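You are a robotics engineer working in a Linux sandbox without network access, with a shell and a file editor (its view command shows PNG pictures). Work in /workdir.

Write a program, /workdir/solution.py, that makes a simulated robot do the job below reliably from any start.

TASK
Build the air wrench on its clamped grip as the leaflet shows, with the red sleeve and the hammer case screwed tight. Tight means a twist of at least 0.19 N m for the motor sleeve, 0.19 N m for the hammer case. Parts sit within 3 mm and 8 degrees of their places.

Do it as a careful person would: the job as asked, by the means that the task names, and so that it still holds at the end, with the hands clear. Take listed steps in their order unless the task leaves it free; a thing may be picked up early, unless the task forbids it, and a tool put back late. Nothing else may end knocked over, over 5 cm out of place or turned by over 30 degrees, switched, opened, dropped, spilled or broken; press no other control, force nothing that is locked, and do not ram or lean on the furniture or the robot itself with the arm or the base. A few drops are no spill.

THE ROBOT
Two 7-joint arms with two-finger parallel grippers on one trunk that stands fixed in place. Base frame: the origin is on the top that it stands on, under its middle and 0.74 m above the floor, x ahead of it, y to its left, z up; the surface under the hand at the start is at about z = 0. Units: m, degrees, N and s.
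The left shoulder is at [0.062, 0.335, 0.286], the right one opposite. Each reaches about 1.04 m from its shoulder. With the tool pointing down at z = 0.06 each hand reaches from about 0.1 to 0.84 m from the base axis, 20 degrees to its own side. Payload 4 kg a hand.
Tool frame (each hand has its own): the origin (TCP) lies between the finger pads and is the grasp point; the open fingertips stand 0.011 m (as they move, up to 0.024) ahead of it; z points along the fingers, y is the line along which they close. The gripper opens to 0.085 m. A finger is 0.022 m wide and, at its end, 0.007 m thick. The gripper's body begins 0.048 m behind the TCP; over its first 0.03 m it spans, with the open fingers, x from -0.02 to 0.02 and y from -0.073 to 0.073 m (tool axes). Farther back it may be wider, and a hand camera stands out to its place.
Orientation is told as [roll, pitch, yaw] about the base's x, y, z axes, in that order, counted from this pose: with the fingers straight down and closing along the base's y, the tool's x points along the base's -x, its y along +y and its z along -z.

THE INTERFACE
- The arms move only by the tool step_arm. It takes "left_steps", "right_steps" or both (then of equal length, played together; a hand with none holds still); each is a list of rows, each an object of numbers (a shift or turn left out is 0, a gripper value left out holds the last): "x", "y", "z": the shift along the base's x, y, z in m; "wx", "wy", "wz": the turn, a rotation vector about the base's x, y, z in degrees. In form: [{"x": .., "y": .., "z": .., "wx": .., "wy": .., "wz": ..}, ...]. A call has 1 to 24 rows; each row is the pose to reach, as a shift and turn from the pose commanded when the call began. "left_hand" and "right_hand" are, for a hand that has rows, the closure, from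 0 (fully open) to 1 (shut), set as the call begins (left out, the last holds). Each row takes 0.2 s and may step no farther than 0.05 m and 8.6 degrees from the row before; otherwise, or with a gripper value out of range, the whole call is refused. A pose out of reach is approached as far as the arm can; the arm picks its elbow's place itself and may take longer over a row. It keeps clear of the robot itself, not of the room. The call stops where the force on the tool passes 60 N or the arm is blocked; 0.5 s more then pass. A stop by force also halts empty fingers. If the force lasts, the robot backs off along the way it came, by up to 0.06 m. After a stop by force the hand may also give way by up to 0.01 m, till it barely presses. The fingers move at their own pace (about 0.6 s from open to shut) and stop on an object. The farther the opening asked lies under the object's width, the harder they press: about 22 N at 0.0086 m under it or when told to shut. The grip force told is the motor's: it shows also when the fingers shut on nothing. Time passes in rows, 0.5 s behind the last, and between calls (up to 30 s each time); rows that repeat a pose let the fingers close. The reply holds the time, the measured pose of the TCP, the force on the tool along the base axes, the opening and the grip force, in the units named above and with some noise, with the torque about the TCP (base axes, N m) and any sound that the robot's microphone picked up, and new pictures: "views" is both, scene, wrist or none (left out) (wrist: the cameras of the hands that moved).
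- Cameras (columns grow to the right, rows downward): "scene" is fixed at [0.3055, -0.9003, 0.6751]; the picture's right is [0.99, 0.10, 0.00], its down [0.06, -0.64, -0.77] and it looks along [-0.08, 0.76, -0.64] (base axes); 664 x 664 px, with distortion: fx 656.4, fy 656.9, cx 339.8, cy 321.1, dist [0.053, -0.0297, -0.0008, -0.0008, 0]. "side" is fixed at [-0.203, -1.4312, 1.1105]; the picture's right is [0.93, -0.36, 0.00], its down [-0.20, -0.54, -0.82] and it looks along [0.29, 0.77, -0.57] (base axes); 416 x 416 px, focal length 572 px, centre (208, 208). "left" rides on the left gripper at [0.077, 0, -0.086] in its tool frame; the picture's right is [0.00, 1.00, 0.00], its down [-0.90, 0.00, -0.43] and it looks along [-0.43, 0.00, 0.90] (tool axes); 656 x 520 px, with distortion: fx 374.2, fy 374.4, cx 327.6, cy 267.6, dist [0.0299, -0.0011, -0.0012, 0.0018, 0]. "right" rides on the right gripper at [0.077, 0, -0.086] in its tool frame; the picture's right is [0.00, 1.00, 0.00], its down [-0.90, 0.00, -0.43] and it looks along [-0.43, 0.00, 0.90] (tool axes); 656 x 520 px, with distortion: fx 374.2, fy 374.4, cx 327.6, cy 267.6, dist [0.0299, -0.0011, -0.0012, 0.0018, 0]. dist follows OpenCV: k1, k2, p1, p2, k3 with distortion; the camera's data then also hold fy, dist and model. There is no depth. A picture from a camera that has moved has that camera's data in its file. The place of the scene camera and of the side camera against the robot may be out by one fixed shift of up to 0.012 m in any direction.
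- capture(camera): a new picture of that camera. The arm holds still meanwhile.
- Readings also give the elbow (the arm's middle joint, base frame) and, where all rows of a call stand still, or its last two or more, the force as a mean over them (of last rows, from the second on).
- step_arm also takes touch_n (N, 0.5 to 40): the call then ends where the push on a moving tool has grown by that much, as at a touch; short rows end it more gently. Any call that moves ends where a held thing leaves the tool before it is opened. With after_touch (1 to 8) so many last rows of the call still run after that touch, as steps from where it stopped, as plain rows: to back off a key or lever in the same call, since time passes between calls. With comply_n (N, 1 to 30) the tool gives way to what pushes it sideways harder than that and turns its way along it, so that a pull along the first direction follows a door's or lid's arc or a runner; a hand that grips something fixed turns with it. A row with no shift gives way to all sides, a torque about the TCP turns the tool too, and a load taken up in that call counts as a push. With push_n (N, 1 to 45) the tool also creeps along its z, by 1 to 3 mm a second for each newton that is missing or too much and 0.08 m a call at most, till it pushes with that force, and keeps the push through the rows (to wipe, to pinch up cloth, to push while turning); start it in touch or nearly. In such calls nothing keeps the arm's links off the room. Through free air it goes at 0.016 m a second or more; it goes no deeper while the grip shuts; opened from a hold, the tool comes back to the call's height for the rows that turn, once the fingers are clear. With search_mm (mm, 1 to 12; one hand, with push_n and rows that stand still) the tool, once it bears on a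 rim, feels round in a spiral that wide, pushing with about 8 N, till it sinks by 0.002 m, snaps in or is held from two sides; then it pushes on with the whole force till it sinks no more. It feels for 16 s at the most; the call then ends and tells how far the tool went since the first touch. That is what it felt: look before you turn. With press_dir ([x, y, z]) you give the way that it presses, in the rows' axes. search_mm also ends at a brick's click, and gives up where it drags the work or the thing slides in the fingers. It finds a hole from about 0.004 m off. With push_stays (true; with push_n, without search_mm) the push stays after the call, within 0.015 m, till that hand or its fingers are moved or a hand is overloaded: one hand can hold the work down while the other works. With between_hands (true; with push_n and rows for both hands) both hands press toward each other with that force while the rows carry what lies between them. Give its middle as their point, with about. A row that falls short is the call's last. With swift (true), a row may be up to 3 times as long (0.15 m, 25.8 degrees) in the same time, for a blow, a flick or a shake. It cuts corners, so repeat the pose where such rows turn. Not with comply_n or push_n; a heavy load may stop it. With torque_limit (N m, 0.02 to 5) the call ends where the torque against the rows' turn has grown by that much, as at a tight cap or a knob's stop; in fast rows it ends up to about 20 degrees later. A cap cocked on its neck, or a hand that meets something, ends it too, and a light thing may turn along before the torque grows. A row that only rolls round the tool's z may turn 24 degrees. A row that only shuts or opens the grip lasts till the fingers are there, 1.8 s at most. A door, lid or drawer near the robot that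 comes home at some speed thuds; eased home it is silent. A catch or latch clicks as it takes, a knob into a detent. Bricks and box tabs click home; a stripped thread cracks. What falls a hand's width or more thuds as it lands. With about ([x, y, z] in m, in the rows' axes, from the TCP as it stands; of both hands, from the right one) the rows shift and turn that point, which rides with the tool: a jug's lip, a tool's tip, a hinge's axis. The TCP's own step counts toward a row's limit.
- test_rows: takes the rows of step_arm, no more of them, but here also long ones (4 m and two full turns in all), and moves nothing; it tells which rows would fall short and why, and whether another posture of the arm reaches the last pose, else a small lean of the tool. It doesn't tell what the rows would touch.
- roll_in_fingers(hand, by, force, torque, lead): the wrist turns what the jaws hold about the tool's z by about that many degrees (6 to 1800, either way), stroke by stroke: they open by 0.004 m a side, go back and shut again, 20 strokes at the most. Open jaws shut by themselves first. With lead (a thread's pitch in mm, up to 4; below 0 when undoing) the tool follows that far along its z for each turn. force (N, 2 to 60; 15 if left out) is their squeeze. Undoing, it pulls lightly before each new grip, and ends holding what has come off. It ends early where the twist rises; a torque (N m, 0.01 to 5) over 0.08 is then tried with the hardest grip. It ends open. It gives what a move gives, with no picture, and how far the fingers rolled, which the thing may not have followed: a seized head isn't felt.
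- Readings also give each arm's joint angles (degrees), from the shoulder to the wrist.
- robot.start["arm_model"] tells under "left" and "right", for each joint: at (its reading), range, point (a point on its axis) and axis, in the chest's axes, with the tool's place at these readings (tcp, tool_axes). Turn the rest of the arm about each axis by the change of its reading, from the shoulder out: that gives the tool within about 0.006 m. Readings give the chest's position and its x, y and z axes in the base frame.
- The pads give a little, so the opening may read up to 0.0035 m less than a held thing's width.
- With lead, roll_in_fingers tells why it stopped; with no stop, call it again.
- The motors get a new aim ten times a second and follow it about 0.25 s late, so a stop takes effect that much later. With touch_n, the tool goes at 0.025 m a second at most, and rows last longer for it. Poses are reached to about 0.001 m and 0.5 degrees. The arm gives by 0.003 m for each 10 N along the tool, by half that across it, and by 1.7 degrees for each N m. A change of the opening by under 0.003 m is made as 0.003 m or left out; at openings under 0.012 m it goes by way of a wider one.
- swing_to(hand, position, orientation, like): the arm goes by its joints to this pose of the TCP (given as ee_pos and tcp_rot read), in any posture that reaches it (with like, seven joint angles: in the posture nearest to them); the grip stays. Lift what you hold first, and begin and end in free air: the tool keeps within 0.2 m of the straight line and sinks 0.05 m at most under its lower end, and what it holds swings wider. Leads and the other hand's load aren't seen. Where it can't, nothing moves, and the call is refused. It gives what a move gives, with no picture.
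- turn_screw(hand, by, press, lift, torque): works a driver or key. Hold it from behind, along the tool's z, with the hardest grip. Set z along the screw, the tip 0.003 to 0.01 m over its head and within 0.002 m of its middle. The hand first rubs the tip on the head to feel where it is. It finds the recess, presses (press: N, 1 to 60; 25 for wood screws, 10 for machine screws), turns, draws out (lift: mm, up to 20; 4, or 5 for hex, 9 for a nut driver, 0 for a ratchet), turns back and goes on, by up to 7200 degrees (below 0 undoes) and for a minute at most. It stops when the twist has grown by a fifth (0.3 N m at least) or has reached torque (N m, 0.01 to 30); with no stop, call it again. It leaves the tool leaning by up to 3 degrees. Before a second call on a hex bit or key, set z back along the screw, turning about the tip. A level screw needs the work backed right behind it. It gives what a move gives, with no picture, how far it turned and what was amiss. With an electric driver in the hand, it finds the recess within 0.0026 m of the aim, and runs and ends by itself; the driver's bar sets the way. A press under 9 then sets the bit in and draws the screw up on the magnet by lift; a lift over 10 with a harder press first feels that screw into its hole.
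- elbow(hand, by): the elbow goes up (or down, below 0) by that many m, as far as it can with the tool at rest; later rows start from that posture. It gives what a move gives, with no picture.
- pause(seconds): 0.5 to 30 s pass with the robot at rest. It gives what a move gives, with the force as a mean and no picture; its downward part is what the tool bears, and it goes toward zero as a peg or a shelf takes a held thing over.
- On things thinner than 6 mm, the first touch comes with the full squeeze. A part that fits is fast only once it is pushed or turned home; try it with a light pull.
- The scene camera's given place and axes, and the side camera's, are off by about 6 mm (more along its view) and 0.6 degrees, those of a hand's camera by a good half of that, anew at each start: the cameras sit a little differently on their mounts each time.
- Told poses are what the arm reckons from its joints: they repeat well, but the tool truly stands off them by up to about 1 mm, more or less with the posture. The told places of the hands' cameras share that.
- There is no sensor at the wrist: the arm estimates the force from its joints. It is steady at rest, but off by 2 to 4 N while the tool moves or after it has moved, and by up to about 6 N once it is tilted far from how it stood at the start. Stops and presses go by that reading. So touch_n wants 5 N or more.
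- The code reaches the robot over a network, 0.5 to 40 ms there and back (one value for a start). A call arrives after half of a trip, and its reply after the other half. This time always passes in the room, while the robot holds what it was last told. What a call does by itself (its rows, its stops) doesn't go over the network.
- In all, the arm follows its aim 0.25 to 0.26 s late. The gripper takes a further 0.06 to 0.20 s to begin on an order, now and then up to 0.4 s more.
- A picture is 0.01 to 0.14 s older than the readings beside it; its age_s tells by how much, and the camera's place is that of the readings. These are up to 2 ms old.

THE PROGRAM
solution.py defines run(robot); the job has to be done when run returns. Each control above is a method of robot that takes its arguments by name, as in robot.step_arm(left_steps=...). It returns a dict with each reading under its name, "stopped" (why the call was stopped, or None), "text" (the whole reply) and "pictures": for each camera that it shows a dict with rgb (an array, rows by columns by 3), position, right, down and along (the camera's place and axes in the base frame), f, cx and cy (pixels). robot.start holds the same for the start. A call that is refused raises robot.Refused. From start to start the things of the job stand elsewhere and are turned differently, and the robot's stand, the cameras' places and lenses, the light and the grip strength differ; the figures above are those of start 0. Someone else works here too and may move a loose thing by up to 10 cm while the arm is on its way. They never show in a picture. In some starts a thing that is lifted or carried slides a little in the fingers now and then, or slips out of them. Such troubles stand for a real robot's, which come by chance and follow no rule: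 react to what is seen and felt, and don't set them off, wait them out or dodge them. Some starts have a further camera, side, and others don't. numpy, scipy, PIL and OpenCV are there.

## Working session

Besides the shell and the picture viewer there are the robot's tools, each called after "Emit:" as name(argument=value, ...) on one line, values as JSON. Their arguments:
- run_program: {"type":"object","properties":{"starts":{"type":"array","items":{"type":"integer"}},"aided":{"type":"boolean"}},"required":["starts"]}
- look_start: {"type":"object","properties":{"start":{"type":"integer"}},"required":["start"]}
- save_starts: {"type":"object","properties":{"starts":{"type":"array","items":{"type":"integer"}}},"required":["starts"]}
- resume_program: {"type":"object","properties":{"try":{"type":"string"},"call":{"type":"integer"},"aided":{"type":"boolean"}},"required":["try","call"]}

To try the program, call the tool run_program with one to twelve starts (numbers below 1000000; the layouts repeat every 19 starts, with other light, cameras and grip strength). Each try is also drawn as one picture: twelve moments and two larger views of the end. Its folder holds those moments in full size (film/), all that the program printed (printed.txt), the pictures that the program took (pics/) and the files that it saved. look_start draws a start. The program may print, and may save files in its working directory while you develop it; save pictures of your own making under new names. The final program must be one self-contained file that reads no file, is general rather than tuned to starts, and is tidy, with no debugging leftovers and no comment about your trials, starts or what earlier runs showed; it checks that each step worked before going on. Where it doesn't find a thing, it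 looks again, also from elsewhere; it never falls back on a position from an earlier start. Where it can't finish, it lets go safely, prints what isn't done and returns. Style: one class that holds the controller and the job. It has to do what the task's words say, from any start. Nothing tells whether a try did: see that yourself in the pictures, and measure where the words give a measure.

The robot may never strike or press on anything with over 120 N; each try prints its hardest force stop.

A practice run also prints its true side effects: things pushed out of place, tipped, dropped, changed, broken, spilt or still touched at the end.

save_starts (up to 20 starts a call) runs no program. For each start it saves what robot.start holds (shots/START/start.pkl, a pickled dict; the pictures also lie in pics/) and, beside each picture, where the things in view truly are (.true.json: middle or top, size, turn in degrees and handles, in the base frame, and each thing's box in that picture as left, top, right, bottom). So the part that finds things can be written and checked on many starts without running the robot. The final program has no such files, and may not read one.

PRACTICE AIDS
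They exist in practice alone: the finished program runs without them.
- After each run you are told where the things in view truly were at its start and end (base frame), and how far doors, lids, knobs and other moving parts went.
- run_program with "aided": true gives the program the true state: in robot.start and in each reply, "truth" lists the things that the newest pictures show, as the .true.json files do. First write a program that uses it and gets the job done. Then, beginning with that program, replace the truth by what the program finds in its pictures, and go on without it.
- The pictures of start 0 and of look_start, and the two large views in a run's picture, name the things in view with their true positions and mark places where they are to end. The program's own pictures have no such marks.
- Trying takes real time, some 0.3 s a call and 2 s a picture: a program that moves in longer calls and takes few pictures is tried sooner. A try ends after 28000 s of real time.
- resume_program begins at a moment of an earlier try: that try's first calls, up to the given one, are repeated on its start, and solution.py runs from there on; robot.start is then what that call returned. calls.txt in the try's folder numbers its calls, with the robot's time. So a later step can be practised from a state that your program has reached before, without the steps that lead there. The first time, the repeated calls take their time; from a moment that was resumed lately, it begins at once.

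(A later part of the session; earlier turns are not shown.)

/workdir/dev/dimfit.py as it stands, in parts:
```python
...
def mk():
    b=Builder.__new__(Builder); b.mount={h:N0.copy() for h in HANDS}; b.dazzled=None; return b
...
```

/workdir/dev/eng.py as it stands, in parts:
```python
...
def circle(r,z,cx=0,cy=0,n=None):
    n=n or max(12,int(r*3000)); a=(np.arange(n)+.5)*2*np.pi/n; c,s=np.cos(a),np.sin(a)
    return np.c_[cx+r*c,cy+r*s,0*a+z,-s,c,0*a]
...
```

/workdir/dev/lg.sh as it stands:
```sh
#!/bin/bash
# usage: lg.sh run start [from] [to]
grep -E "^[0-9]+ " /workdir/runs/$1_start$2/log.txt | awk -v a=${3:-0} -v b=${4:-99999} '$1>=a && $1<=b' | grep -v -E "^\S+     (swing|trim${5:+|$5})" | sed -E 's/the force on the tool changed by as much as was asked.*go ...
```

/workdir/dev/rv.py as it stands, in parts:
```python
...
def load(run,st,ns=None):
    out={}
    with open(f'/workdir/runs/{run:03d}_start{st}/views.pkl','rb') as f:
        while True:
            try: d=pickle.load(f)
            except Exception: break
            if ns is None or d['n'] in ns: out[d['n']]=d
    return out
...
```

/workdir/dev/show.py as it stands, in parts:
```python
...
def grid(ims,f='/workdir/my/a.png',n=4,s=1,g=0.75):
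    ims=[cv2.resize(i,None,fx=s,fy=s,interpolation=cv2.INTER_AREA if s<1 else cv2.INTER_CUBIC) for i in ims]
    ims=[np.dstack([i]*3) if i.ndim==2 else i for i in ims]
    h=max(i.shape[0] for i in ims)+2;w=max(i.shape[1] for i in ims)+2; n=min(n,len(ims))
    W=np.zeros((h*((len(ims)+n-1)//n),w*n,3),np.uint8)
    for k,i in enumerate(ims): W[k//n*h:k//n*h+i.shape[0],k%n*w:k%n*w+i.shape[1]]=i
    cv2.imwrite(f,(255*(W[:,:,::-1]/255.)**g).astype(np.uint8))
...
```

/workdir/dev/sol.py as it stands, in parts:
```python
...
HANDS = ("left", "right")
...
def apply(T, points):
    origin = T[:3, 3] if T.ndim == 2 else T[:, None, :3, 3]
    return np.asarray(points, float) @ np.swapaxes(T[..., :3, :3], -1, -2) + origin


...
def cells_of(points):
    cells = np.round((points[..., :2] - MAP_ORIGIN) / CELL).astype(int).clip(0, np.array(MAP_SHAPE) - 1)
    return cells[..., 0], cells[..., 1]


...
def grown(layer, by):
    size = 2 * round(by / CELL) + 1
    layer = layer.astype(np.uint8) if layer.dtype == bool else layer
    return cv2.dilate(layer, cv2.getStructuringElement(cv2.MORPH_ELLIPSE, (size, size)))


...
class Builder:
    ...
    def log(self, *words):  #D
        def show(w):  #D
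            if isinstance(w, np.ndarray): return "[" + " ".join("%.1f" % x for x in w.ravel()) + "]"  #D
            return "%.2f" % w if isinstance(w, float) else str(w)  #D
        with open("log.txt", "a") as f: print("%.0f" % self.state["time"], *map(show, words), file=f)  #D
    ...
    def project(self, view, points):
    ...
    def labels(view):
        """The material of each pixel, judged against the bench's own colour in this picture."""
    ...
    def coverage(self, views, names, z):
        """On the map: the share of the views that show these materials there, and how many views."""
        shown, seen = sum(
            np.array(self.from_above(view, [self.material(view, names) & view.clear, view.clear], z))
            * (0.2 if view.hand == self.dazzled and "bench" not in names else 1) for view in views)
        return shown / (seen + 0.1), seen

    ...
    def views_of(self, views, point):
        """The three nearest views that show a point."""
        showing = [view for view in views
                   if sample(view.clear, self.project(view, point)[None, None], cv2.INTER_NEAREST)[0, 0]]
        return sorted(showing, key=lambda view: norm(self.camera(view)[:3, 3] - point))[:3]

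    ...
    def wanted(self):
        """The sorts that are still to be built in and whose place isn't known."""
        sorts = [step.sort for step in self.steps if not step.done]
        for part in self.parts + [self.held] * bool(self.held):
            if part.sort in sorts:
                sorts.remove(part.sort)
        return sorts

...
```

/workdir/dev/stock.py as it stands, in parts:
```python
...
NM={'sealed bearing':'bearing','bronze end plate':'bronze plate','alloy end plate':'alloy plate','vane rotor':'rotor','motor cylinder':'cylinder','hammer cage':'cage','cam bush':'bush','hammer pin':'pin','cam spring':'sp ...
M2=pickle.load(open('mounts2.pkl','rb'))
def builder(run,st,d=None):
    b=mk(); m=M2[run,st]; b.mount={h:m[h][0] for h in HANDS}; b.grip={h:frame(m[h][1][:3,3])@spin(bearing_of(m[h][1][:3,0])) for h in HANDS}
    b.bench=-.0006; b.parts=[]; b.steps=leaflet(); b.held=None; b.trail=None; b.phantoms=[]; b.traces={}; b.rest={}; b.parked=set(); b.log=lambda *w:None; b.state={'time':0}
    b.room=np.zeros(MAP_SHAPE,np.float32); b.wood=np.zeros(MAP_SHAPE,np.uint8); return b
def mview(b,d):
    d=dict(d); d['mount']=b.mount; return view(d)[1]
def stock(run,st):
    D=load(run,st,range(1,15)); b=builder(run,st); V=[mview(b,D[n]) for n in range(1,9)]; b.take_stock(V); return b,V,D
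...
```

View /workdir/my/a.png

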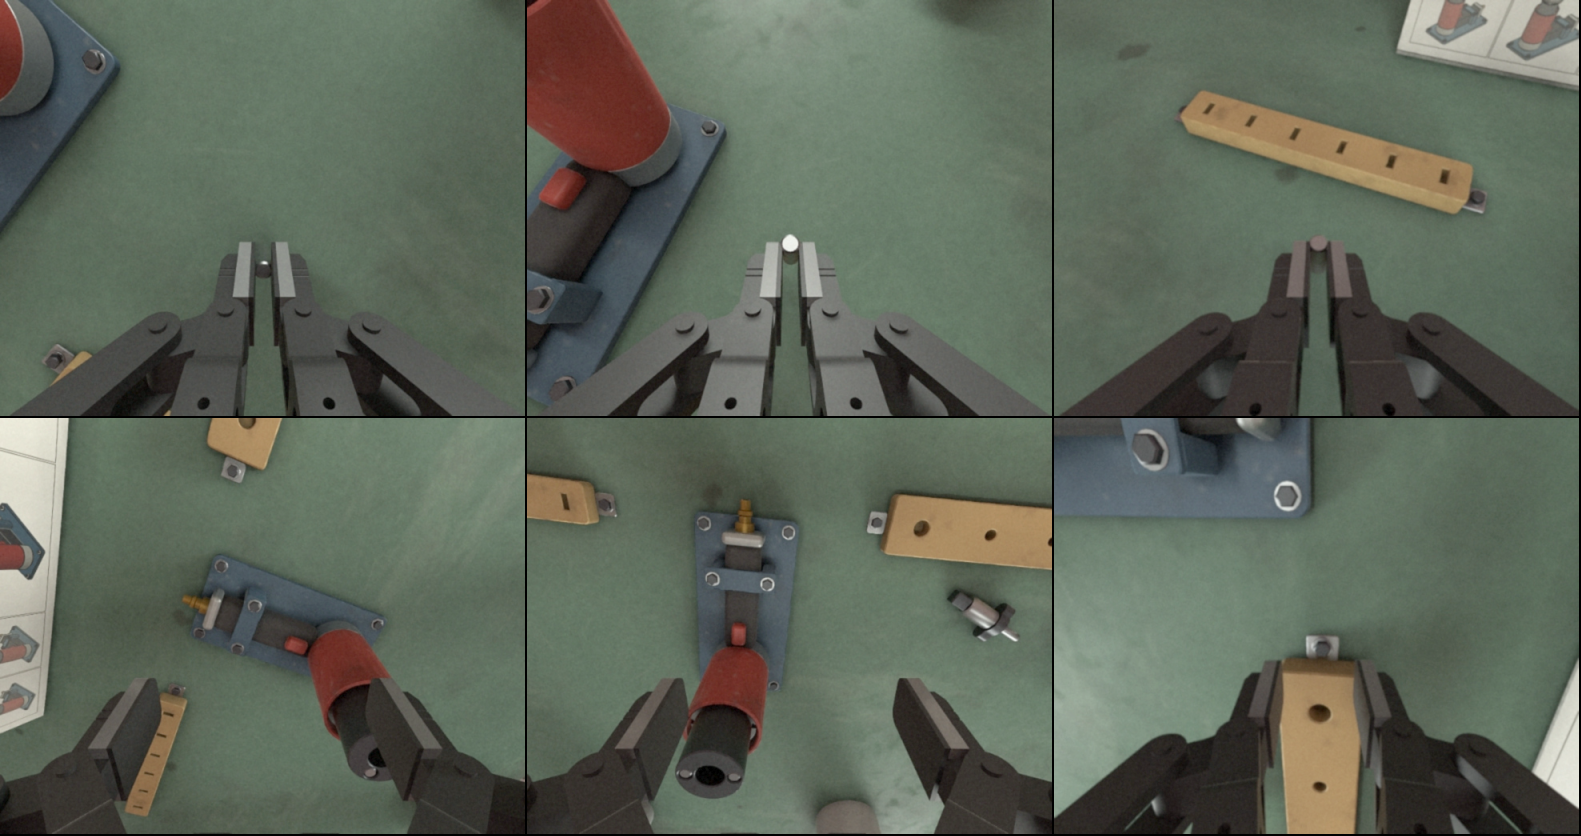

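```bash
cd /workdir/dev; cat > t1.py <<'E'
from rv import *
D=load(16,3002,[92,93,94,97,98,99,100,103,106,108,109,110]+list(range(118,140)))
for n,d in D.items():
    print(n,d['hand'],np.round(d['tool'][:3,3]*1e3),[(t['name'][:6],np.round(np.array(t['centre'])*1e3).tolist(),t['tilt']) for t in d['truth'] if (t['name']=='cam spring' or t['name']=='hammer pin' and n<111)])
D=load(16,3003,range(1,16))
for n,d in D.items():
    print(n,d['hand'],np.round(d['tool'][:3,3]*1e3),[(t['name'][:6],np.round(np.array(t['centre'])*1e3).tolist(),t['tilt']) for t in d['truth'] if (t['name']=='hammer pin')])
print(D[15]['grip']['left'][:3,3])
E
python3 t1.py; python3 - <<'E'
import json,glob
for s in (1,):
    for f in glob.glob(f'/workdir/shots/{s}/pics/*.true.json'):
        d=json.load(open(f)); things=d if isinstance(d,list) else d.get('things',d)
        print(f,[(t['name'],t['centre']) for t in things if 'pin' in t['name']])
E
./lg.sh 016 3003 640 1000 | grep -v "    look" | head -60; ls ../runs/016_start3003 ../runs/016_start3003/film
```

```text
92 left [ 219. -377.   80.] [('hammer', [305.0, -140.0, 139.0], 0), ('hammer', [218.0, -381.0, 15.0], 0)]
93 left [262.  43.  82.] [('hammer', [305.0, -140.0, 139.0], 0), ('hammer', [259.0, 40.0, 50.0], 2)]
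94 left [260.  40.  78.] [('hammer', [305.0, -140.0, 139.0], 0), ('hammer', [264.0, 44.0, 4.0], 90)]
97 left [260.  40. 199.] [('hammer', [305.0, -140.0, 139.0], 0), ('hammer', [264.0, 44.0, 4.0], 90)]
98 left [252.  30.  57.] [('hammer', [305.0, -140.0, 139.0], 0), ('hammer', [264.0, 44.0, 4.0], 90)]
99 left [338.  11.  67.] [('hammer', [305.0, -140.0, 139.0], 0), ('hammer', [320.0, 1.0, 50.0], 179)]
100 left [320.  -0.  79.] [('hammer', [305.0, -140.0, 139.0], 0), ('hammer', [308.0, -8.0, 4.0], 90)]
103 left [320.   0. 200.] [('hammer', [305.0, -140.0, 139.0], 0), ('hammer', [308.0, -8.0, 4.0], 90)]
106 right [267. -94. 200.] [('hammer', [305.0, -140.0, 139.0], 0), ('hammer', [308.0, -8.0, 4.0], 90)]
108 right [320.   1.  59.] [('hammer', [305.0, -140.0, 139.0], 0), ('hammer', [308.0, -8.0, 4.0], 90)]
109 right [299.  69.  64.] [('hammer', [305.0, -140.0, 139.0], 0), ('hammer', [318.0, 80.0, 47.0], 1)]
110 right [320.  80.  78.] [('hammer', [305.0, -140.0, 139.0], 0), ('hammer', [318.0, 79.0, 15.0], 0)]
118 left [ 475. -144.   66.] []
119 left [ 404. -152.  200.] []
120 left [ 404. -152.  200.] []
121 left [ 404. -151.  200.] []
122 right [ 473. -208.   66.] []
123 right [ 469. -214.  200.] []
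124 right [ 469. -214.  200.] []
125 right [ 469. -214.  200.] []
126 right [ 467. -207.   66.] []
127 right [ 468. -213.  199.] []
128 right [ 468. -213.  200.] []
129 right [ 468. -213.  199.] []
130 right [ 477. -207.   70.] []
131 right [ 470. -213.  201.] []
132 right [ 470. -213.  200.] []
133 right [ 470. -213.  200.] []
134 right [411. -89. 200.] []
135 right [412. -90. 200.] []
136 right [412. -90. 199.] []
137 right [ 468. -201.   66.] []
138 right [ 469. -213.  200.] []
139 right [ 469. -213.  201.] []
1 left [467. 260. 293.] [('hammer', [381.0, -451.0, 15.0], 0), ('hammer', [648.0, -424.0, 15.0], 0)]
2 left [467.  29. 293.] [('hammer', [381.0, -451.0, 15.0], 0), ('hammer', [648.0, -424.0, 15.0], 0)]
3 left [263.  30. 315.] [('hammer', [381.0, -451.0, 15.0], 0), ('hammer', [648.0, -424.0, 15.0], 0)]
4 left [262. 260. 314.] [('hammer', [381.0, -451.0, 15.0], 0), ('hammer', [648.0, -424.0, 15.0], 0)]
5 right [ 467. -419.  292.] [('hammer', [381.0, -451.0, 15.0], 0), ('hammer', [648.0, -424.0, 15.0], 0)]
6 right [ 468. -200.  293.] [('hammer', [381.0, -451.0, 15.0], 0), ('hammer', [648.0, -424.0, 15.0], 0)]
7 right [ 263. -200.  314.] [('hammer', [381.0, -451.0, 15.0], 0), ('hammer', [648.0, -424.0, 15.0], 0)]
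8 right [ 262. -420.  314.] [('hammer', [381.0, -451.0, 15.0], 0), ('hammer', [648.0, -424.0, 15.0], 0)]
9 right [ 300. -127.  141.] [('hammer', [381.0, -451.0, 15.0], 0), ('hammer', [648.0, -424.0, 15.0], 0)]
10 right [ 300. -127.  141.] [('hammer', [381.0, -451.0, 15.0], 0), ('hammer', [648.0, -424.0, 15.0], 0)]
11 right [ 300. -126.  141.] [('hammer', [381.0, -451.0, 15.0], 0), ('hammer', [648.0, -424.0, 15.0], 0)]
12 left [ 300. -126.  141.] [('hammer', [381.0, -451.0, 15.0], 0), ('hammer', [648.0, -424.0, 15.0], 0)]
13 left [ 299. -126.  141.] [('hammer', [381.0, -451.0, 15.0], 0), ('hammer', [648.0, -424.0, 15.0], 0)]
14 left [ 300. -126.  141.] [('hammer', [381.0, -451.0, 15.0], 0), ('hammer', [648.0, -424.0, 15.0], 0)]
15 left [510. 296.  58.] [('hammer', [381.0, -451.0, 15.0], 0), ('hammer', [648.0, -424.0, 15.0], 0)]
[ 0.3  -0.12  0.  ]
/workdir/shots/1/pics/000_side.true.json [('hammer pin', [0.381, -0.451, 0.015]), ('hammer pin', [0.648, -0.424, 0.015])]
/workdir/shots/1/pics/000_scene.true.json [('hammer pin', [0.381, -0.451, 0.015]), ('hammer pin', [0.648, -0.424, 0.015])]
/workdir/shots/1/pics/000_right.true.json [('hammer pin', [0.381, -0.451, 0.015]), ('hammer pin', [0.648, -0.424, 0.015])]
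/workdir/shots/1/pics/000_left.true.json [('hammer pin', [0.381, -0.451, 0.015]), ('hammer pin', [0.648, -0.424, 0.015])]
654 PICK pin 26.39 [465.4 -210.2 14.1] right 8.00 [270.0 0.0] 4.37 21.00 None
681   seen pin 0.15 [0.1 0.4] [0.0 0.0 9.1]
681   wider pin 0.00 [13.0 14.9] [-0.0 -0.0 -18.0]
681   wider pin 0.15 [-0.3 0.1] 
681 MISHAP the pin is not where it was
684 SEEK ['pin'] [465.4 -210.2]
706   FOUND pin 0.36 0.62414056 [420.2 -94.3 10.3] 90.00
706 MISHAP the pin can't be reached
711 SEEK ['pin'] [420.2 -94.3]
731   FOUND pin 0.27 0.7540156 [431.0 -69.2 15.9] 16.08
731 PICK pin 16.08 [431.0 -69.2 15.9] right 8.00 [270.0 0.0 8.0] 3.46 21.00 None
755   seen pin 0.16 [0.7 -1.0] [-0.0 0.0 -0.9]
755   wider pin 0.18 [13.2 -3.8] [-0.0 0.0 17.0]
755   wider pin 0.18 [0.6 -1.1] 
755 MISHAP the pin is not where it was
758 SEEK ['pin'] [431.0 -69.2]
780   FOUND pin 0.27 0.7839435 [420.6 16.4 17.1] 10.13
780 PICK pin 10.13 [420.6 16.4 17.1] right 8.00 [240.0 0.0] 2.13 21.00 None
796   seen pin 0.16 [2.1 0.1] [-0.0 -0.0 10.3]
796   wider pin 0.08 [-5.7 13.4] [0.0 -0.0 18.9]
796   wider pin 0.14 [2.4 -0.1] 
796 MISHAP the pin is not where it was
799 SEEK ['pin'] [420.6 16.4]
818   FOUND pin 0.40 0.5300793 [421.7 17.2 14.0] 0.00
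818 PICK pin 0.00 [421.7 17.2 14.0] right 8.00 [270.0 0.0 -8.0] 1.90 21.00 None
826   seen pin 0.21 [0.1 -0.3] 
826   wider pin 0.20 [0.1 -0.3] 
826   wider pin 0.20 [0.0 -0.2] 
828   at [0.1 0.4 0.4] False False
830   shut 0.00 [-0.4 -0.1 0.3] [-0.9 -0.3 1.1]
830 MISHAP the pin is not between the fingers
832 SEEK ['pin'] [421.8 16.9]
852   FOUND pin 0.32 0.79964006 [423.8 19.3 15.1] 13.57
852 PICK pin 13.57 [423.8 19.3 15.1] right 8.00 [150.0 0.0] 4.61 21.00 None
870   seen pin 0.19 [0.4 2.1] [0.0 -0.0 9.3]
870   wider pin 0.18 [1.8 8.5] [0.0 -0.0 9.7]
870   wider pin 0.14 [-0.4 -0.7] 
870 MISHAP the pin is not where it was
873 SEEK ['pin'] [423.8 19.3]
892   FOUND pin 0.26 0.7973407 [419.6 18.3 14.6] 11.97
892 PICK pin 11.97 [419.6 18.3 14.6] right 8.00 [30.0 0.0 -8.0] 4.43 21.00 None
909   seen pin 0.15 [1.0 -1.2] [0.0 -0.0 -9.5]
909   wider pin 0.17 [1.0 -1.2] [-0.0 0.0 -17.9]
909   wider pin 0.14 [1.2 -1.2] 
909 MISHAP the pin is not where it was
912 SEEK ['pin'] [419.6 18.3]
931   FOUND pin 0.29 0.80388594 [424.3 19.0 14.9] 13.63
931 PICK pin 13.63 [424.3 19.0 14.9] right 8.00 [140.0 0.0] 4.53 21.00 None
948   seen pin 0.16 [-0.1 -1.3] [0.0 -0.0 11.3]
948   wider pin 0.20 [0.0 -1.4] [-0.0 -0.0 18.5]
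948   wider pin 0.20 [0.5 2.1] 
951   at [0.3 0.2] False False
952   shut 0.00 [-0.3 -0.2 0.2] [-1.9 -0.9 1.0]
952 MISHAP the pin is not between the fingers
954 SEEK ['pin'] [424.8 21.1]
974   FOUND pin 0.27 0.7331221 [426.6 18.5 14.8] 24.99
974 PICK pin 24.99 [426.6 18.5 14.8] right 8.00 [160.0 0.0] 5.97 21.00 None
990   seen pin 0.15 [-1.6 -1.3] [-0.0 -0.0 8.8]
990   wider pin 0.22 [-0.4 -0.0] [-0.0 -0.0 18.7]
990   wider pin 0.12 [0.5 -0.8] 
../runs/016_start3003:
calls.txt
film
film.png
log.txt
pics
printed.txt
solution.py
views.pkl

../runs/016_start3003/film:
00_0s.png
01_44s.png
02_88s.png
03_158s.png
04_220s.png
05_304s.png
06_425s.png
07_655s.png
08_869s.png
09_1083s.png
10_1270s.png
11_1497s.png
```

```bash
cd /workdir/dev; python3 - <<'E'
import re
s=open('stock.py').read()
s=s.replace("def builder(run,st,d=None):\n    b=mk(); m=M2[run,st];","def mounts(run,st):\n    if (run,st) in M2: return M2[run,st]\n    d=load(run,st,[15])[15]; return {h:(d['mount'][h],d['grip'][h]) for h in HANDS}\ndef builder(run,st,d=None):\n    b=mk(); b.dazzled=None; m=mounts(run,st);")
open('stock.py','w').write(s)
E
cat dimfit.py | head -40; cat show.py; cat > t1.py <<'E'
from stock import *
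b,V,D=stock(16,3003)
print([k.name for k in b.wanted()])
p=np.array([.648,-.424,0]); c=cells_of(p); print(b.room[c], grown(b.room,.004)[c])
sh,seen=b.coverage(V,['grey'],.029); print(sh[c[0]-3:c[0]+4,c[1]-3:c[1]+4].round(1),seen[c])
im=cv2.applyColorMap((np.clip(b.room/.1,0,1)*255).astype(np.uint8),cv2.COLORMAP_VIRIDIS)[...,::-1].copy(); cv2.circle(im,(int(c[1]),int(c[0])),6,(255,0,0))
grid([V[4].soft,V[5].soft,cv2.resize(im[::-1,::-1],(656,520))],n=3,s=1)
E
python3 t1.py
```

```text
from sol import *
Record=record
import pickle,sys
from show import grid
np.set_printoptions(precision=2,suppress=True,linewidth=170)
a_=math.radians(25.5); N0=frame([.077,0,-.086],np.c_[[0,1,0],[-math.cos(a_),0,-math.sin(a_)],[-math.sin(a_),0,math.cos(a_)]])
BALLS=np.array([[.06,y,z,.047] for y in(-.33,.33) for z in np.arange(.02,.34,.03)]+[[0,0,z,.045] for z in(.02,.05,.08)]+[[0,0,z,.025] for z in np.arange(.1,.4,.02)])
def mk():
    b=Builder.__new__(Builder); b.mount={h:N0.copy() for h in HANDS}; b.dazzled=None; return b
def vs(b,d,tag,h=None): return [b.make_view(p,p['hand'],p['tool'],p['width'],BALLS) for p in d['views'] if p['tag']==tag and h in(None,p['hand'])]
def nud(x): return frame(x[:3],Rotation.from_rotvec(x[3:],degrees=True).as_matrix())
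def twist(T,x): return frame(T[:3,3]+x[:3],Rotation.from_rotvec(x[3:],degrees=True).as_matrix()@T[:3,:3])
def draw(b,v,body,T,s=3,reach=2,pad=12,**kw):
    P,uv,n=b.outline(v,body,T,**kw); off,w=b.find_edges(v,uv,n,reach)
    box=np.r_[uv.min(0)-pad,uv.max(0)+pad].astype(int).clip(0,[655,519,655,519])
    im=cv2.resize(v.soft[box[1]:box[3],box[0]:box[2]],None,fx=s,fy=s,interpolation=cv2.INTER_CUBIC)
    for p,k,o in zip((uv-box[:2]+.5)*s-.5,w,off): cv2.circle(im,(int(p[0]*8),int(p[1]*8)),7,(0,255,255) if k>0.4 and abs(o)<0.8 else (255,0,255),-1,cv2.LINE_AA,3)
    return im
def dimstep(b,fn,D,items,reach,keys=None,**kw):
    "items: (view,T). returns normal-equation rows for dims by finite differences"
    keys=keys or list(D); Js,rs,ws=[],[],[]
    for v,T in items:
        eye=apply(inv(T),b.camera(v)[:3,3])
        def S(D):
            body=fn(Record(**D)); return np.vstack([body.edges]+[flanks(s,eye) for s in body.sides]),body
        s0,body=S(D); P=apply(T,s0[:,:3]); uv=b.project(v,P); n=unit(b.project(v,P+1e-4*s0[:,3:]@T[:3,:3].T)-uv)[:,::-1]*[1,-1]
        ok=~hidden(body.tubes,s0[:,:3],eye)
        if not kw.get('on_hand'): ok&=sample(v.free,uv[None],cv2.INTER_NEAREST)[0]>0
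        if ok.sum()<3: continue
        off,w=b.find_edges(v,uv[ok],n[ok],reach); J=[]
        for k in keys:
            for e in(1e-4,-1e-4):
                s1=S({**D,k:D[k]+e})[0]
                if len(s1)==len(s0): break
            J.append(((b.project(v,apply(T,s1[:,:3]))-uv)*n).sum(1)[ok]/e)
        Js.append(np.array(J).T); rs.append(off); ws.append(w)
    return np.vstack(Js),np.concatenate(rs),np.concatenate(ws)
import json
def jview(b,f,width=0.085):
    d=json.load(open(f+'.json')); d['rgb']=cv2.imread(f+'.png')[:,:,::-1].copy(); h=f.split('_')[-1]
import pickle,sys,numpy as np,cv2
def grid(ims,f='/workdir/my/a.png',n=4,s=1,g=0.75):
    ims=[cv2.resize(i,None,fx=s,fy=s,interpolation=cv2.INTER_AREA if s<1 else cv2.INTER_CUBIC) for i in ims]
    ims=[np.dstack([i]*3) if i.ndim==2 else i for i in ims]
    h=max(i.shape[0] for i in ims)+2;w=max(i.shape[1] for i in ims)+2; n=min(n,len(ims))
    W=np.zeros((h*((len(ims)+n-1)//n),w*n,3),np.uint8)
    for k,i in enumerate(ims): W[k//n*h:k//n*h+i.shape[0],k%n*w:k%n*w+i.shape[1]]=i
    cv2.imwrite(f,(255*(W[:,:,::-1]/255.)**g).astype(np.uint8))
if __name__=='__main__':
    d=pickle.load(open(f'../runs/009_start{sys.argv[1]}/views.pkl','rb'))
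    grid([v['rgb'] for v in d['views'] if v['tag']==sys.argv[2]],s=0.7)
['pin']
0.0 0.0
[[0.  0.  0.  0.  0.  0.  0. ]
 [0.  0.  0.5 1.  0.7 0.3 0. ]
 [0.  0.2 1.  0.5 0.6 0.5 0. ]
 [0.  0.7 0.2 0.  0.3 0.7 0. ]
 [0.  0.2 1.  0.5 1.  0.3 0. ]
 [0.  0.  0.1 0.3 0.3 0.  0. ]
 [0.  0.  0.  0.  0.  0.  0. ]] 2.0
```

View /workdir/my/a.png

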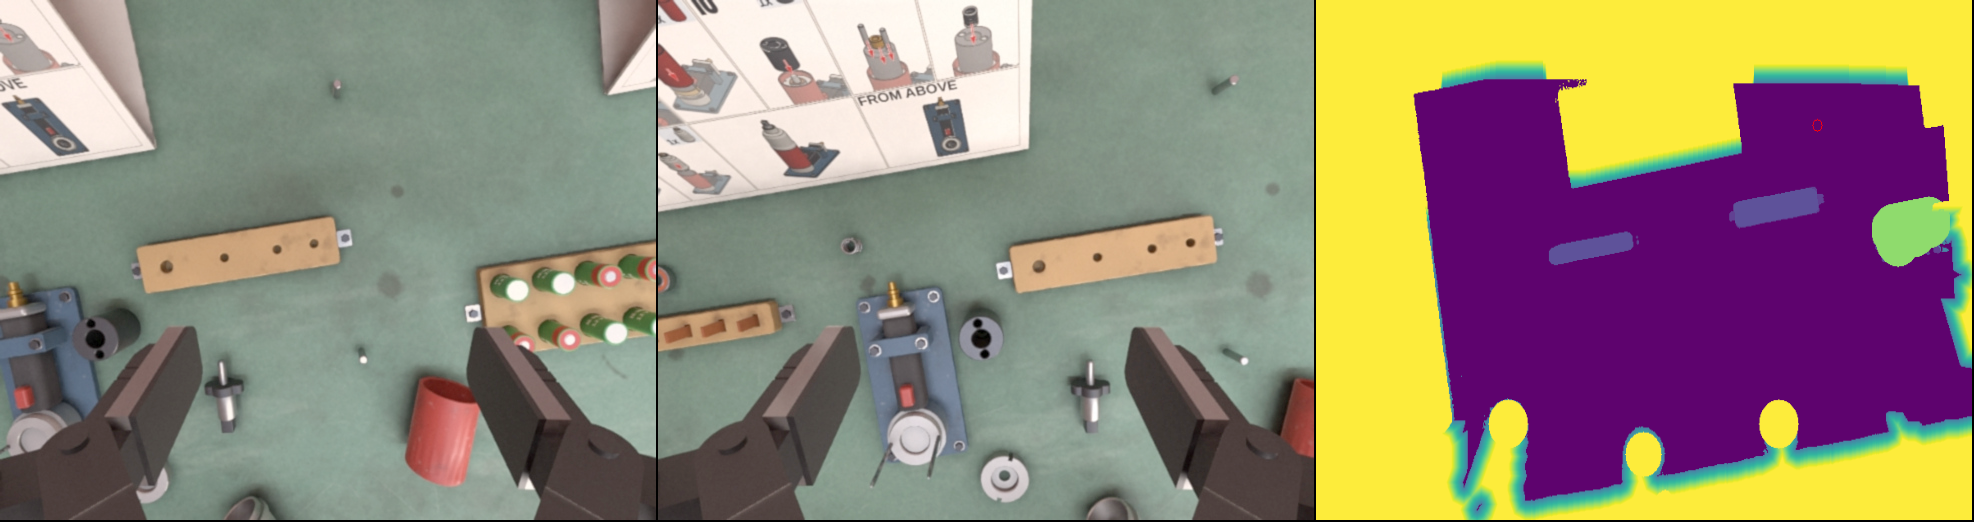

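```bash
cd /workdir/dev; cat > t1.py <<'E'
from stock import *
COL=np.array([[0,90,0],[200,200,200],[0,0,255],[255,255,0],[255,170,60],[120,60,0],[255,0,0],[255,150,200]],np.uint8)
ims=[]
for run,st in ((16,3003),(11,1),(10,1)):
  D=load(run,st,range(1,15)); b=builder(run,st); V=[mview(b,D[n]) for n in range(1,9)]
  for p in ([.648,-.424,.015],[.381,-.451,.015]):
    for v in b.views_of(V,np.array(p))[:2]:
        u,w=b.project(v,np.array(p)).astype(int); s=np.s_[max(0,w-24):w+24,max(0,u-24):u+24]
        ims+=[cv2.resize(v.soft[s],None,fx=4,fy=4,interpolation=cv2.INTER_CUBIC),cv2.resize(COL[b.labels(v)][s],None,fx=4,fy=4,interpolation=0)]
grid(ims,n=8,s=1)
E
python3 t1.py
```

```text
(no output)
```

View /workdir/my/a.png

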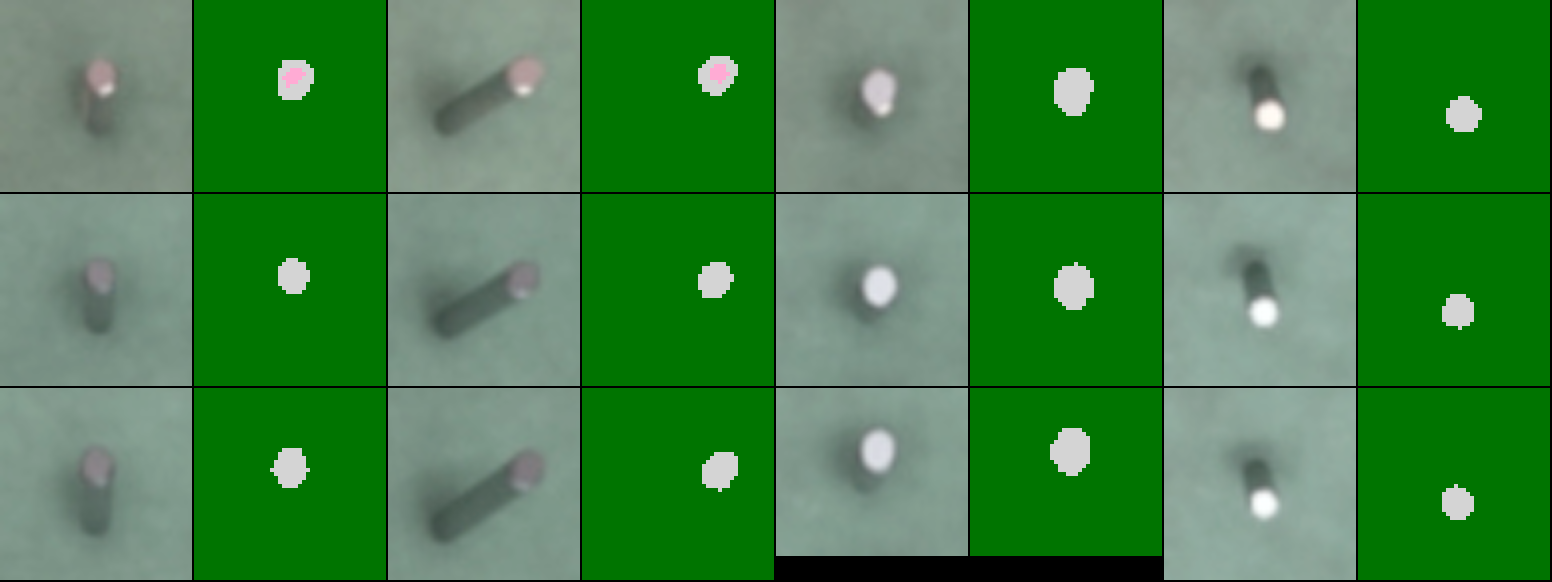

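```bash
cd /workdir/dev; cat > slidstat.py <<'E'
from stock import *
import re,glob,collections
R=[(16,s) for s in range(3002,3014)]+[(13,s) for s in (1009,1011,1012,1013,1014,3,16,18)]
if len(sys.argv)>1: R=[(int(sys.argv[1]),int(p.split('start')[-1])) for p in glob.glob('/workdir/runs/%03d_start*'%int(sys.argv[1]))]
cnt=collections.Counter()
for run,st in R:
    L=open(f'/workdir/runs/{run:03d}_start{st}/log.txt').read().split('\n'); ev=[]; looks=[]
    for k,l in enumerate(L):
        if ' look ' in l: looks.append(int(l.split()[-1]))
        m=re.match(r'(\d+)   held (\S+) (\d)',l)
        if m: ev.append((looks[-int(m[3])],float(m[2]),int(m[3]),L[k+1] if 'SLID' in L[k+1] else ''))
    D=load(run,st,[e[0] for e in ev])
    for n,first,nv,slid in ev:
        d=D[n]
        if not d['held']: continue
        name,T,pose,hand=d['held']; W=pose@T; mid=apply(W,Z*KN[name].height/2); cnt[name]+=1
        c=[t for t in d['truth'] or [] if NM.get(t['name'])==name and norm(mid-t['centre'])<.03]
        tilt=math.degrees(math.acos(min(1,abs(W[2,2]))))
        if c:
            t=min(c,key=lambda t:norm(mid-t['centre'])); tt=min(t['tilt'],180-t['tilt']); s=f"true d {np.round((t['centre']-mid)*1e3)} tilt {tt} vs {tilt:.0f}"; odd=abs(tt-tilt)>3 or norm(t['centre']-mid)>.0035
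        else: s='-'; odd=False
        if (slid or odd) and (nv==1 or odd): print(st,n,name,first,nv,slid.split('SLID')[-1],'|',s)
print(cnt)
E
python3 slidstat.py
```

```text
3002 85 cage 0.2 1  0.51 [0.1 -0.0 -4.2] [0.0 -0.1 -0.7] | true d [-0.  1. -4.] tilt 0 vs 0
3002 93 pin 0.14 1  0.38 [0.3 0.1 0.7] [-0.0 -23.5 0.0] | true d [-1. -0.  1.] tilt 2 vs 0
3002 99 pin 0.36 1  0.48 [-0.6 0.0 0.9] [0.0 15.4 0.0] | true d [0. 1. 1.] tilt 1 vs 0
3004 71 sleeve 0.03 1  0.23 [1.4 0.1 0.1] [-0.0 4.3 -0.0] | -
3004 97 anvil 0.13 1  0.36 [-0.3 -0.0 0.5] [0.0 4.1 -0.4] | -
3006 67 sleeve 0.23 1  0.31 [-0.3 0.1 -2.9] [-0.0 -0.3 0.0] | -
3006 70 sleeve 0.22 1  0.36 [-0.1 -0.1 2.4] [0.1 1.0 -0.0] | -
3006 74 sleeve 0.19 1  0.49 [-0.0 -0.0 -3.6] [0.0 1.1 -0.0] | -
3006 78 cage 0.13 1  0.28 [-0.2 0.1 -12.6] [0.0 0.8 -0.7] | true d [ -1.   0. -15.] tilt 0 vs 0
3007 16 spring 0.19 1  0.26 [-0.0 -0.1 -2.0] [0.0 -4.7 -0.0] | -
3007 90 spring 0.22 1  0.30 [0.4 0.1 -0.9] [-0.0 -3.4 0.0] | -
3007 107 case 0.21 1  0.46 [0.3 0.0 -2.6] [0.0 0.2 0.0] | -
3008 16 spring 0.2 1  0.30 [-0.3 0.0 0.1] [0.0 -6.8 0.0] | -
3009 82 sleeve 0.24 1  0.37 [-0.2 0.1 -3.8] [-0.0 -0.7 -0.0] | -
3009 84 cage 0.26 1  0.52 [0.2 -0.0 -2.4] [0.0 -0.3 2.2] | true d [ 0. -0. -1.] tilt 0 vs 0
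3009 113 case 0.14 1  0.36 [-0.1 0.0 -1.9] [0.0 0.4 -0.0] | -
3011 75 sleeve 0.16 1  0.31 [1.2 -0.2 -1.2] [0.1 0.8 0.0] | -
3011 77 sleeve 0.19 1  0.29 [2.9 0.1 0.1] [-0.0 8.6 -0.0] | -
3012 68 sleeve 0.33 1  0.40 [0.4 0.1 -2.3] [-0.0 0.2 -0.0] | -
3012 69 sleeve 0.35 1  0.47 [0.6 0.1 2.5] [-0.1 0.6 0.0] | -
3012 78 sleeve 0.17 1  0.28 [1.6 0.0 -3.7] [-0.0 7.9 -0.0] | -
3012 113 case 0.26 1  0.38 [-0.7 -0.0 0.4] [0.0 -1.9 0.0] | -
3013 84 spring 0.17 1  0.26 [-0.4 0.1 0.3] [-0.0 -2.8 -0.0] | -
1009 110 vane 0.38 2  0.45 [-1.1 -0.1 2.5] [0.0 1.7 0.1] | true d [-0. -1.  4.] tilt 3 vs 0
1009 123 vane 0.4 2  0.41 [-1.2 0.0 0.4] [-0.0 -3.9 -0.2] | true d [-1.  1.  3.] tilt 4 vs 0
1009 129 vane 0.34 2  0.37 [-0.5 -0.1 1.0] [0.0 -2.5 0.9] | true d [-0.  1.  6.] tilt 0 vs 0
1009 142 vane 0.19 2  0.41 [-1.3 0.1 2.1] [-0.0 10.6 0.5] | true d [-0. -3.  4.] tilt 13 vs 0
1009 151 vane 0.19 2  0.46 [-2.1 -0.1 3.1] [-0.0 3.9 0.4] | true d [ 1. -2.  4.] tilt 5 vs 0
1009 176 vane 0.25 2  0.41 [-1.0 0.1 0.7] [-0.0 5.2 0.2] | true d [-0. -0.  4.] tilt 7 vs 0
1009 189 vane 0.18 2  0.46 [-2.0 -0.0 2.6] [-0.0 4.0 0.2] | true d [ 0. -2.  4.] tilt 6 vs 0
1009 195 vane 0.3 2  0.44 [-0.2 -0.1 1.2] [-0.0 5.3 0.1] | true d [-0. -1.  4.] tilt 8 vs 0
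1009 208 vane 0.18 2  0.39 [-2.4 -0.1 1.4] [0.0 8.1 0.3] | true d [ 0. -3.  5.] tilt 9 vs 0
1009 210 vane 0.4 2  0.50 [-0.4 0.0 2.6] [0.0 -4.6 0.5] | true d [-0.  1.  4.] tilt 1 vs 0
1009 216 vane 0.3 2  0.44 [0.6 0.1 0.6] [-0.0 9.4 0.4] | true d [ 1. -0.  3.] tilt 12 vs 0
1009 225 vane -0.03 2  0.30 [-0.0 -0.0 4.7] [0.0 -11.8 0.3] | true d [-0. -3.  5.] tilt 10 vs 0
1011 75 vane 0.49 1  0.58 [0.5 0.1 -0.4] [-0.0 -3.9 -0.3] | true d [ 0. -1.  1.] tilt 1 vs 0
1012 35 rotor 0.07 1  0.19 [0.3 -0.5 3.8] [0.1 0.9 0.4] | true d [1. 1. 0.] tilt 0 vs 0
1012 98 vane -0.06 1  0.14 [0.1 -0.1 -1.7] [0.1 16.2 -0.5] | true d [-0.  1. -1.] tilt 4 vs 0
1012 104 vane 0.43 1  0.57 [0.9 0.1 -1.5] [0.0 -8.1 0.0] | true d [ 0. -1. -1.] tilt 3 vs 0
1012 198 spring 0.14 1  0.26 [-0.1 0.0 -1.8] [-0.0 -1.2 -0.0] | -
3 28 cylinder 0.14 1  0.43 [0.2 0.0 -5.2] [-0.0 0.6 1.8] | true d [-0.  0. -5.] tilt 0 vs 0
3 85 pin 0.36 1  0.47 [-0.0 -0.3 0.3] [0.0 16.1 0.0] | true d [-2. -2.  0.] tilt 1 vs 0
Counter({'sleeve': 50, 'bearing': 39, 'pin': 37, 'case': 27, 'vane': 25, 'anvil': 25, 'rotor': 21, 'bronze plate': 20, 'cylinder': 20, 'alloy plate': 19, 'spring': 17, 'cage': 15, 'bush': 14})
```

```bash
cd /workdir/dev; ./lg.sh 016 3004 880 1100 | head -70; echo; ./lg.sh 016 3007 790 1010 | head -70
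```

```text
885     look 88
885   seen bush 0.50 [-0.0 0.7] 
887   at [-0.1 -0.3 -0.2] False False
888   shut 17.90 [0.4 -0.1 -0.1] [0.9 1.2 2.5]
894     look 89
894   sight 0.72 [0.3 0.0] 
894   held 0.41 1
899   in False 148.41 want 148.00 [0.3 -0.9] [-0.7 0.1 2.3]
902     look 90
903     look 91
903   check 0.45 -1.00 else 0.26 27.00 colour 0.77
903 PICK spring 0.00 [380.7 -360.7 8.4] right 16.60 [110.0 0.0] 0.80 29.60 None
908     look 92
908   seen spring 0.27 [0.2 0.4] 
908   wider spring 0.25 [0.3 0.4] 
908   wider spring 0.27 [-0.1 1.2] 
913   at [-0.5 0.6 -0.0] False False
914   shut 16.80 [0.6 -0.4 -0.0] [-0.3 -0.4 4.0]
922     look 93
922   sight 0.72 [0.3 0.1] 
922   held 0.22 1
926   in False 143.81 want 143.50 [-0.7 -0.6] [0.2 -0.4 3.7]
930     look 94
931     look 95
931   check 0.35 -1.00 else 0.31 4.00 colour 0.56
931 PICK anvil 96.31 [488.9 -231.7 12.3] right 7.80 [270.0 -90.0 8.0] 9.26 20.80 [240.0 180.0 12.2]
938     look 96
938   seen anvil 0.41 [-0.4 0.2] [-1.8 3.5 -0.5]
941   at [-0.2 -0.3 0.1] False False
942   shut 8.20 [-0.3 -0.3 0.1] [0.7 0.7 3.3]
956     look 97
956   held 0.13 1
956   SLID 0.36 [-0.3 -0.0 0.5] [0.0 4.1 -0.4]
962   down True [-0.2 -0.0 -2.6] [-0.8 0.0 -1.1]
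964 PICK anvil 96.40 [240.0 180.0 12.2] right 20.00 [260.0 -50.0] 12.44 33.00 None
970     look 98
970   seen anvil 0.44 [1.1 1.6] [-10.8 0.0 1.0]
973   at [-0.2 -0.1 -0.1] False False
974   shut 19.90 [-0.0 0.0 -0.4] [1.0 -0.7 3.6]
976 MISHAP the anvil sits awry in the fingers
980     look 99
980   held 0.48 1
985   down True [0.2 0.5 0.2] [0.3 1.4 4.5]
988 PICK anvil 96.40 [240.0 180.0 12.2] right 20.00 [270.0 -45.0] 11.13 33.00 None
991     look 100
991   seen anvil 0.42 [-1.5 -2.1] [4.9 -1.8 0.4]
994   at [-0.2 -0.1 -0.2] False False
995   shut 19.90 [-0.0 0.3 -0.2] [-1.1 -1.8 5.0]
1008     look 101
1008   sight 0.63 [0.4 -0.5] 
1008   watch 5.90 0.12
1015     look 102
1021   sight 0.61 [0.4 -1.3 -1.0] 
1021   held 0.38 2
1021   SLID 0.38 [-1.1 0.0 0.5] [-0.0 -0.2 -0.6]
1028   in True 126.15 want 125.50 [0.3 -0.5] [-0.7 -1.0 4.5]
1031     look 103
1032     look 104
1032   check 0.39 0.00 else 0.17 9.00 colour True
1032 PICK case 94.20 [267.3 -256.6 27.7] right 54.70 [270.0 -50.0] 12.65 67.70 [300.0 -140.0 40.1]
1045     look 105
1045   seen case 0.40 [-0.4 -0.1] [-0.0 -0.0 -0.1]
1049   at [-0.4 0.6 0.3] False False
1050   shut 55.00 [-0.6 0.5 -0.1] [0.0 -0.8 6.1]
1054 REFUSED it found no way there; nothing moved [-63.8 23.5 -34.9 138.0 -32.5 50.6 145.8] [-7.8 37.9 0.0 129.3 -54.1 56.8 -13.6]
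1064     look 106
1064   held 0.37 1
1069   down True [0.5 0.4 0.8] [-0.7 -0.6 4.2]
1072 PICK case 0.00 [300.0 -140.0 40.1] left 54.70 [280.0 0.0] 0.32 67.70 None
1081     look 107

794     look 90
794   sight 0.75 [0.3 -0.6] 
794   held 0.22 1
794   SLID 0.30 [0.4 0.1 -0.9] [-0.0 -3.4]
799   in False 143.30 want 143.50 [0.5 0.2] [-1.8 -0.6 -1.4]
802     look 91
803     look 92
803   check 0.35 -2.00 else 0.28 4.00 colour 0.69
803 PICK anvil 96.39 [172.4 -337.6 12.2] left 20.00 [270.0 -50.0] 10.85 33.00 None
811     look 93
811   seen anvil 0.36 [2.1 -0.9] [-1.4 -2.9 0.5]
811   wider anvil 0.37 [2.1 -0.9] [-1.4 -2.8 0.5]
811   wider anvil 0.36 [2.1 -0.9] [-1.4 -2.7 0.5]
814   at [0.0 -0.1 -0.7] False False
816   shut 20.00 [-0.0 -0.2 0.5] [-3.6 0.7 -2.5]
824 STOP left stopped (left hand): the held thing left the tool; the commanded pose is now the measured  [-24.1 -211.5 -85.7] [196.9 -232.5 186.1] 
824 LOST anvil 0.00 [198.1 -243.6 159.2]
824 MISHAP the anvil is not in the fingers
826 SEEK ['anvil'] [198.1 -243.6]
829     look 94
834     look 95
837     look 96
837   FOUND anvil 0.47 0.6516461 [233.6 -351.7 12.2] 96.38
837 PICK anvil 96.38 [233.6 -351.7 12.2] left 20.00 [100.0 105.0] 7.39 33.00 [240.0 -180.0 12.2]
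851     look 97
851   seen anvil 0.34 [-1.6 -0.8] [-0.3 -0.7 -0.2]
851   wider anvil 0.35 [-1.5 -0.9] [-0.3 -0.8 -0.2]
851   wider anvil 0.35 [-1.5 -0.9] [-0.1 -0.4 -0.2]
854   at [-0.3 0.4 -0.3] False False
856   shut 19.60 [0.1 -0.3 -0.2] [-3.3 -2.2 -2.5]
865     look 98
865   held 0.41 1
870   down True [0.5 0.1 0.2] [-3.0 -2.5 -4.0]
872 PICK anvil 96.40 [240.0 -180.0 12.2] right 20.00 [100.0 55.0] 12.62 33.00 None
882     look 99
882   seen anvil 0.42 [0.1 1.2] [-2.4 0.9 -0.5]
885   at [-0.2 -0.3 0.3] False False
886   shut 19.60 [0.3 -0.4] [1.2 0.3 2.0]
888 MISHAP the anvil sits awry in the fingers
895     look 100
895   held 0.26 1
900   down True [0.4 0.4 0.7] [1.5 1.0 0.8]
902 PICK anvil 96.40 [180.0 140.0 12.2] left 20.00 [100.0 55.0] 10.71 33.00 None
911     look 101
911   seen anvil 0.36 [1.6 0.3] [-0.2 0.1 0.1]
914   at [0.0 0.2] False False
915   shut 19.60 [0.0 0.3 0.1] [-2.8 0.1 -1.9]
918 REFUSED it found no way there; nothing moved [38.2 38.3 -0.1 109.4 -12.6 72.8 -10.2] [33.5 30.6 0.0 92.0 -41.0 96.0 137.5]
928     look 102
928   sight 0.59 [0.6 -0.6] 
928   watch 6.01 0.12
935     look 103
940   sight 0.73 [0.4 1.1 -0.2] 
940   held 0.38 2
940   SLID 0.38 [-0.5 -0.0 -0.8] [0.0 0.7 -0.1]
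947   in True 126.04 want 125.50 [-0.5 0.5] [-2.5 0.0 -1.5]
951     look 104
952     look 105
952   check 0.37 -1.00 else 0.34 4.00 colour True
952 PICK case 94.20 [514.0 -296.7 27.7] left 54.70 [270.0 -45.0] 11.67 67.70 [240.0 -180.0 40.0]
966     look 106
966   seen case 0.36 [-0.2 -0.0] [-0.0 0.0 0.2]
970   at [0.1 0.5 -0.5] False False
972   shut 54.80 [0.3 0.3 -0.2] [-3.9 -1.6 -1.1]
983     look 107
983   held 0.21 1
983   SLID 0.46 [0.3 0.0 -2.6] [0.0 0.2]
988   down True [-0.3 -0.8 -0.7] [-1.8 0.5 -0.7]
992 PICK case 0.00 [240.0 -180.0 40.0] left 54.70 [150.0 0.0] 0.01 67.70 None
996     look 108
```

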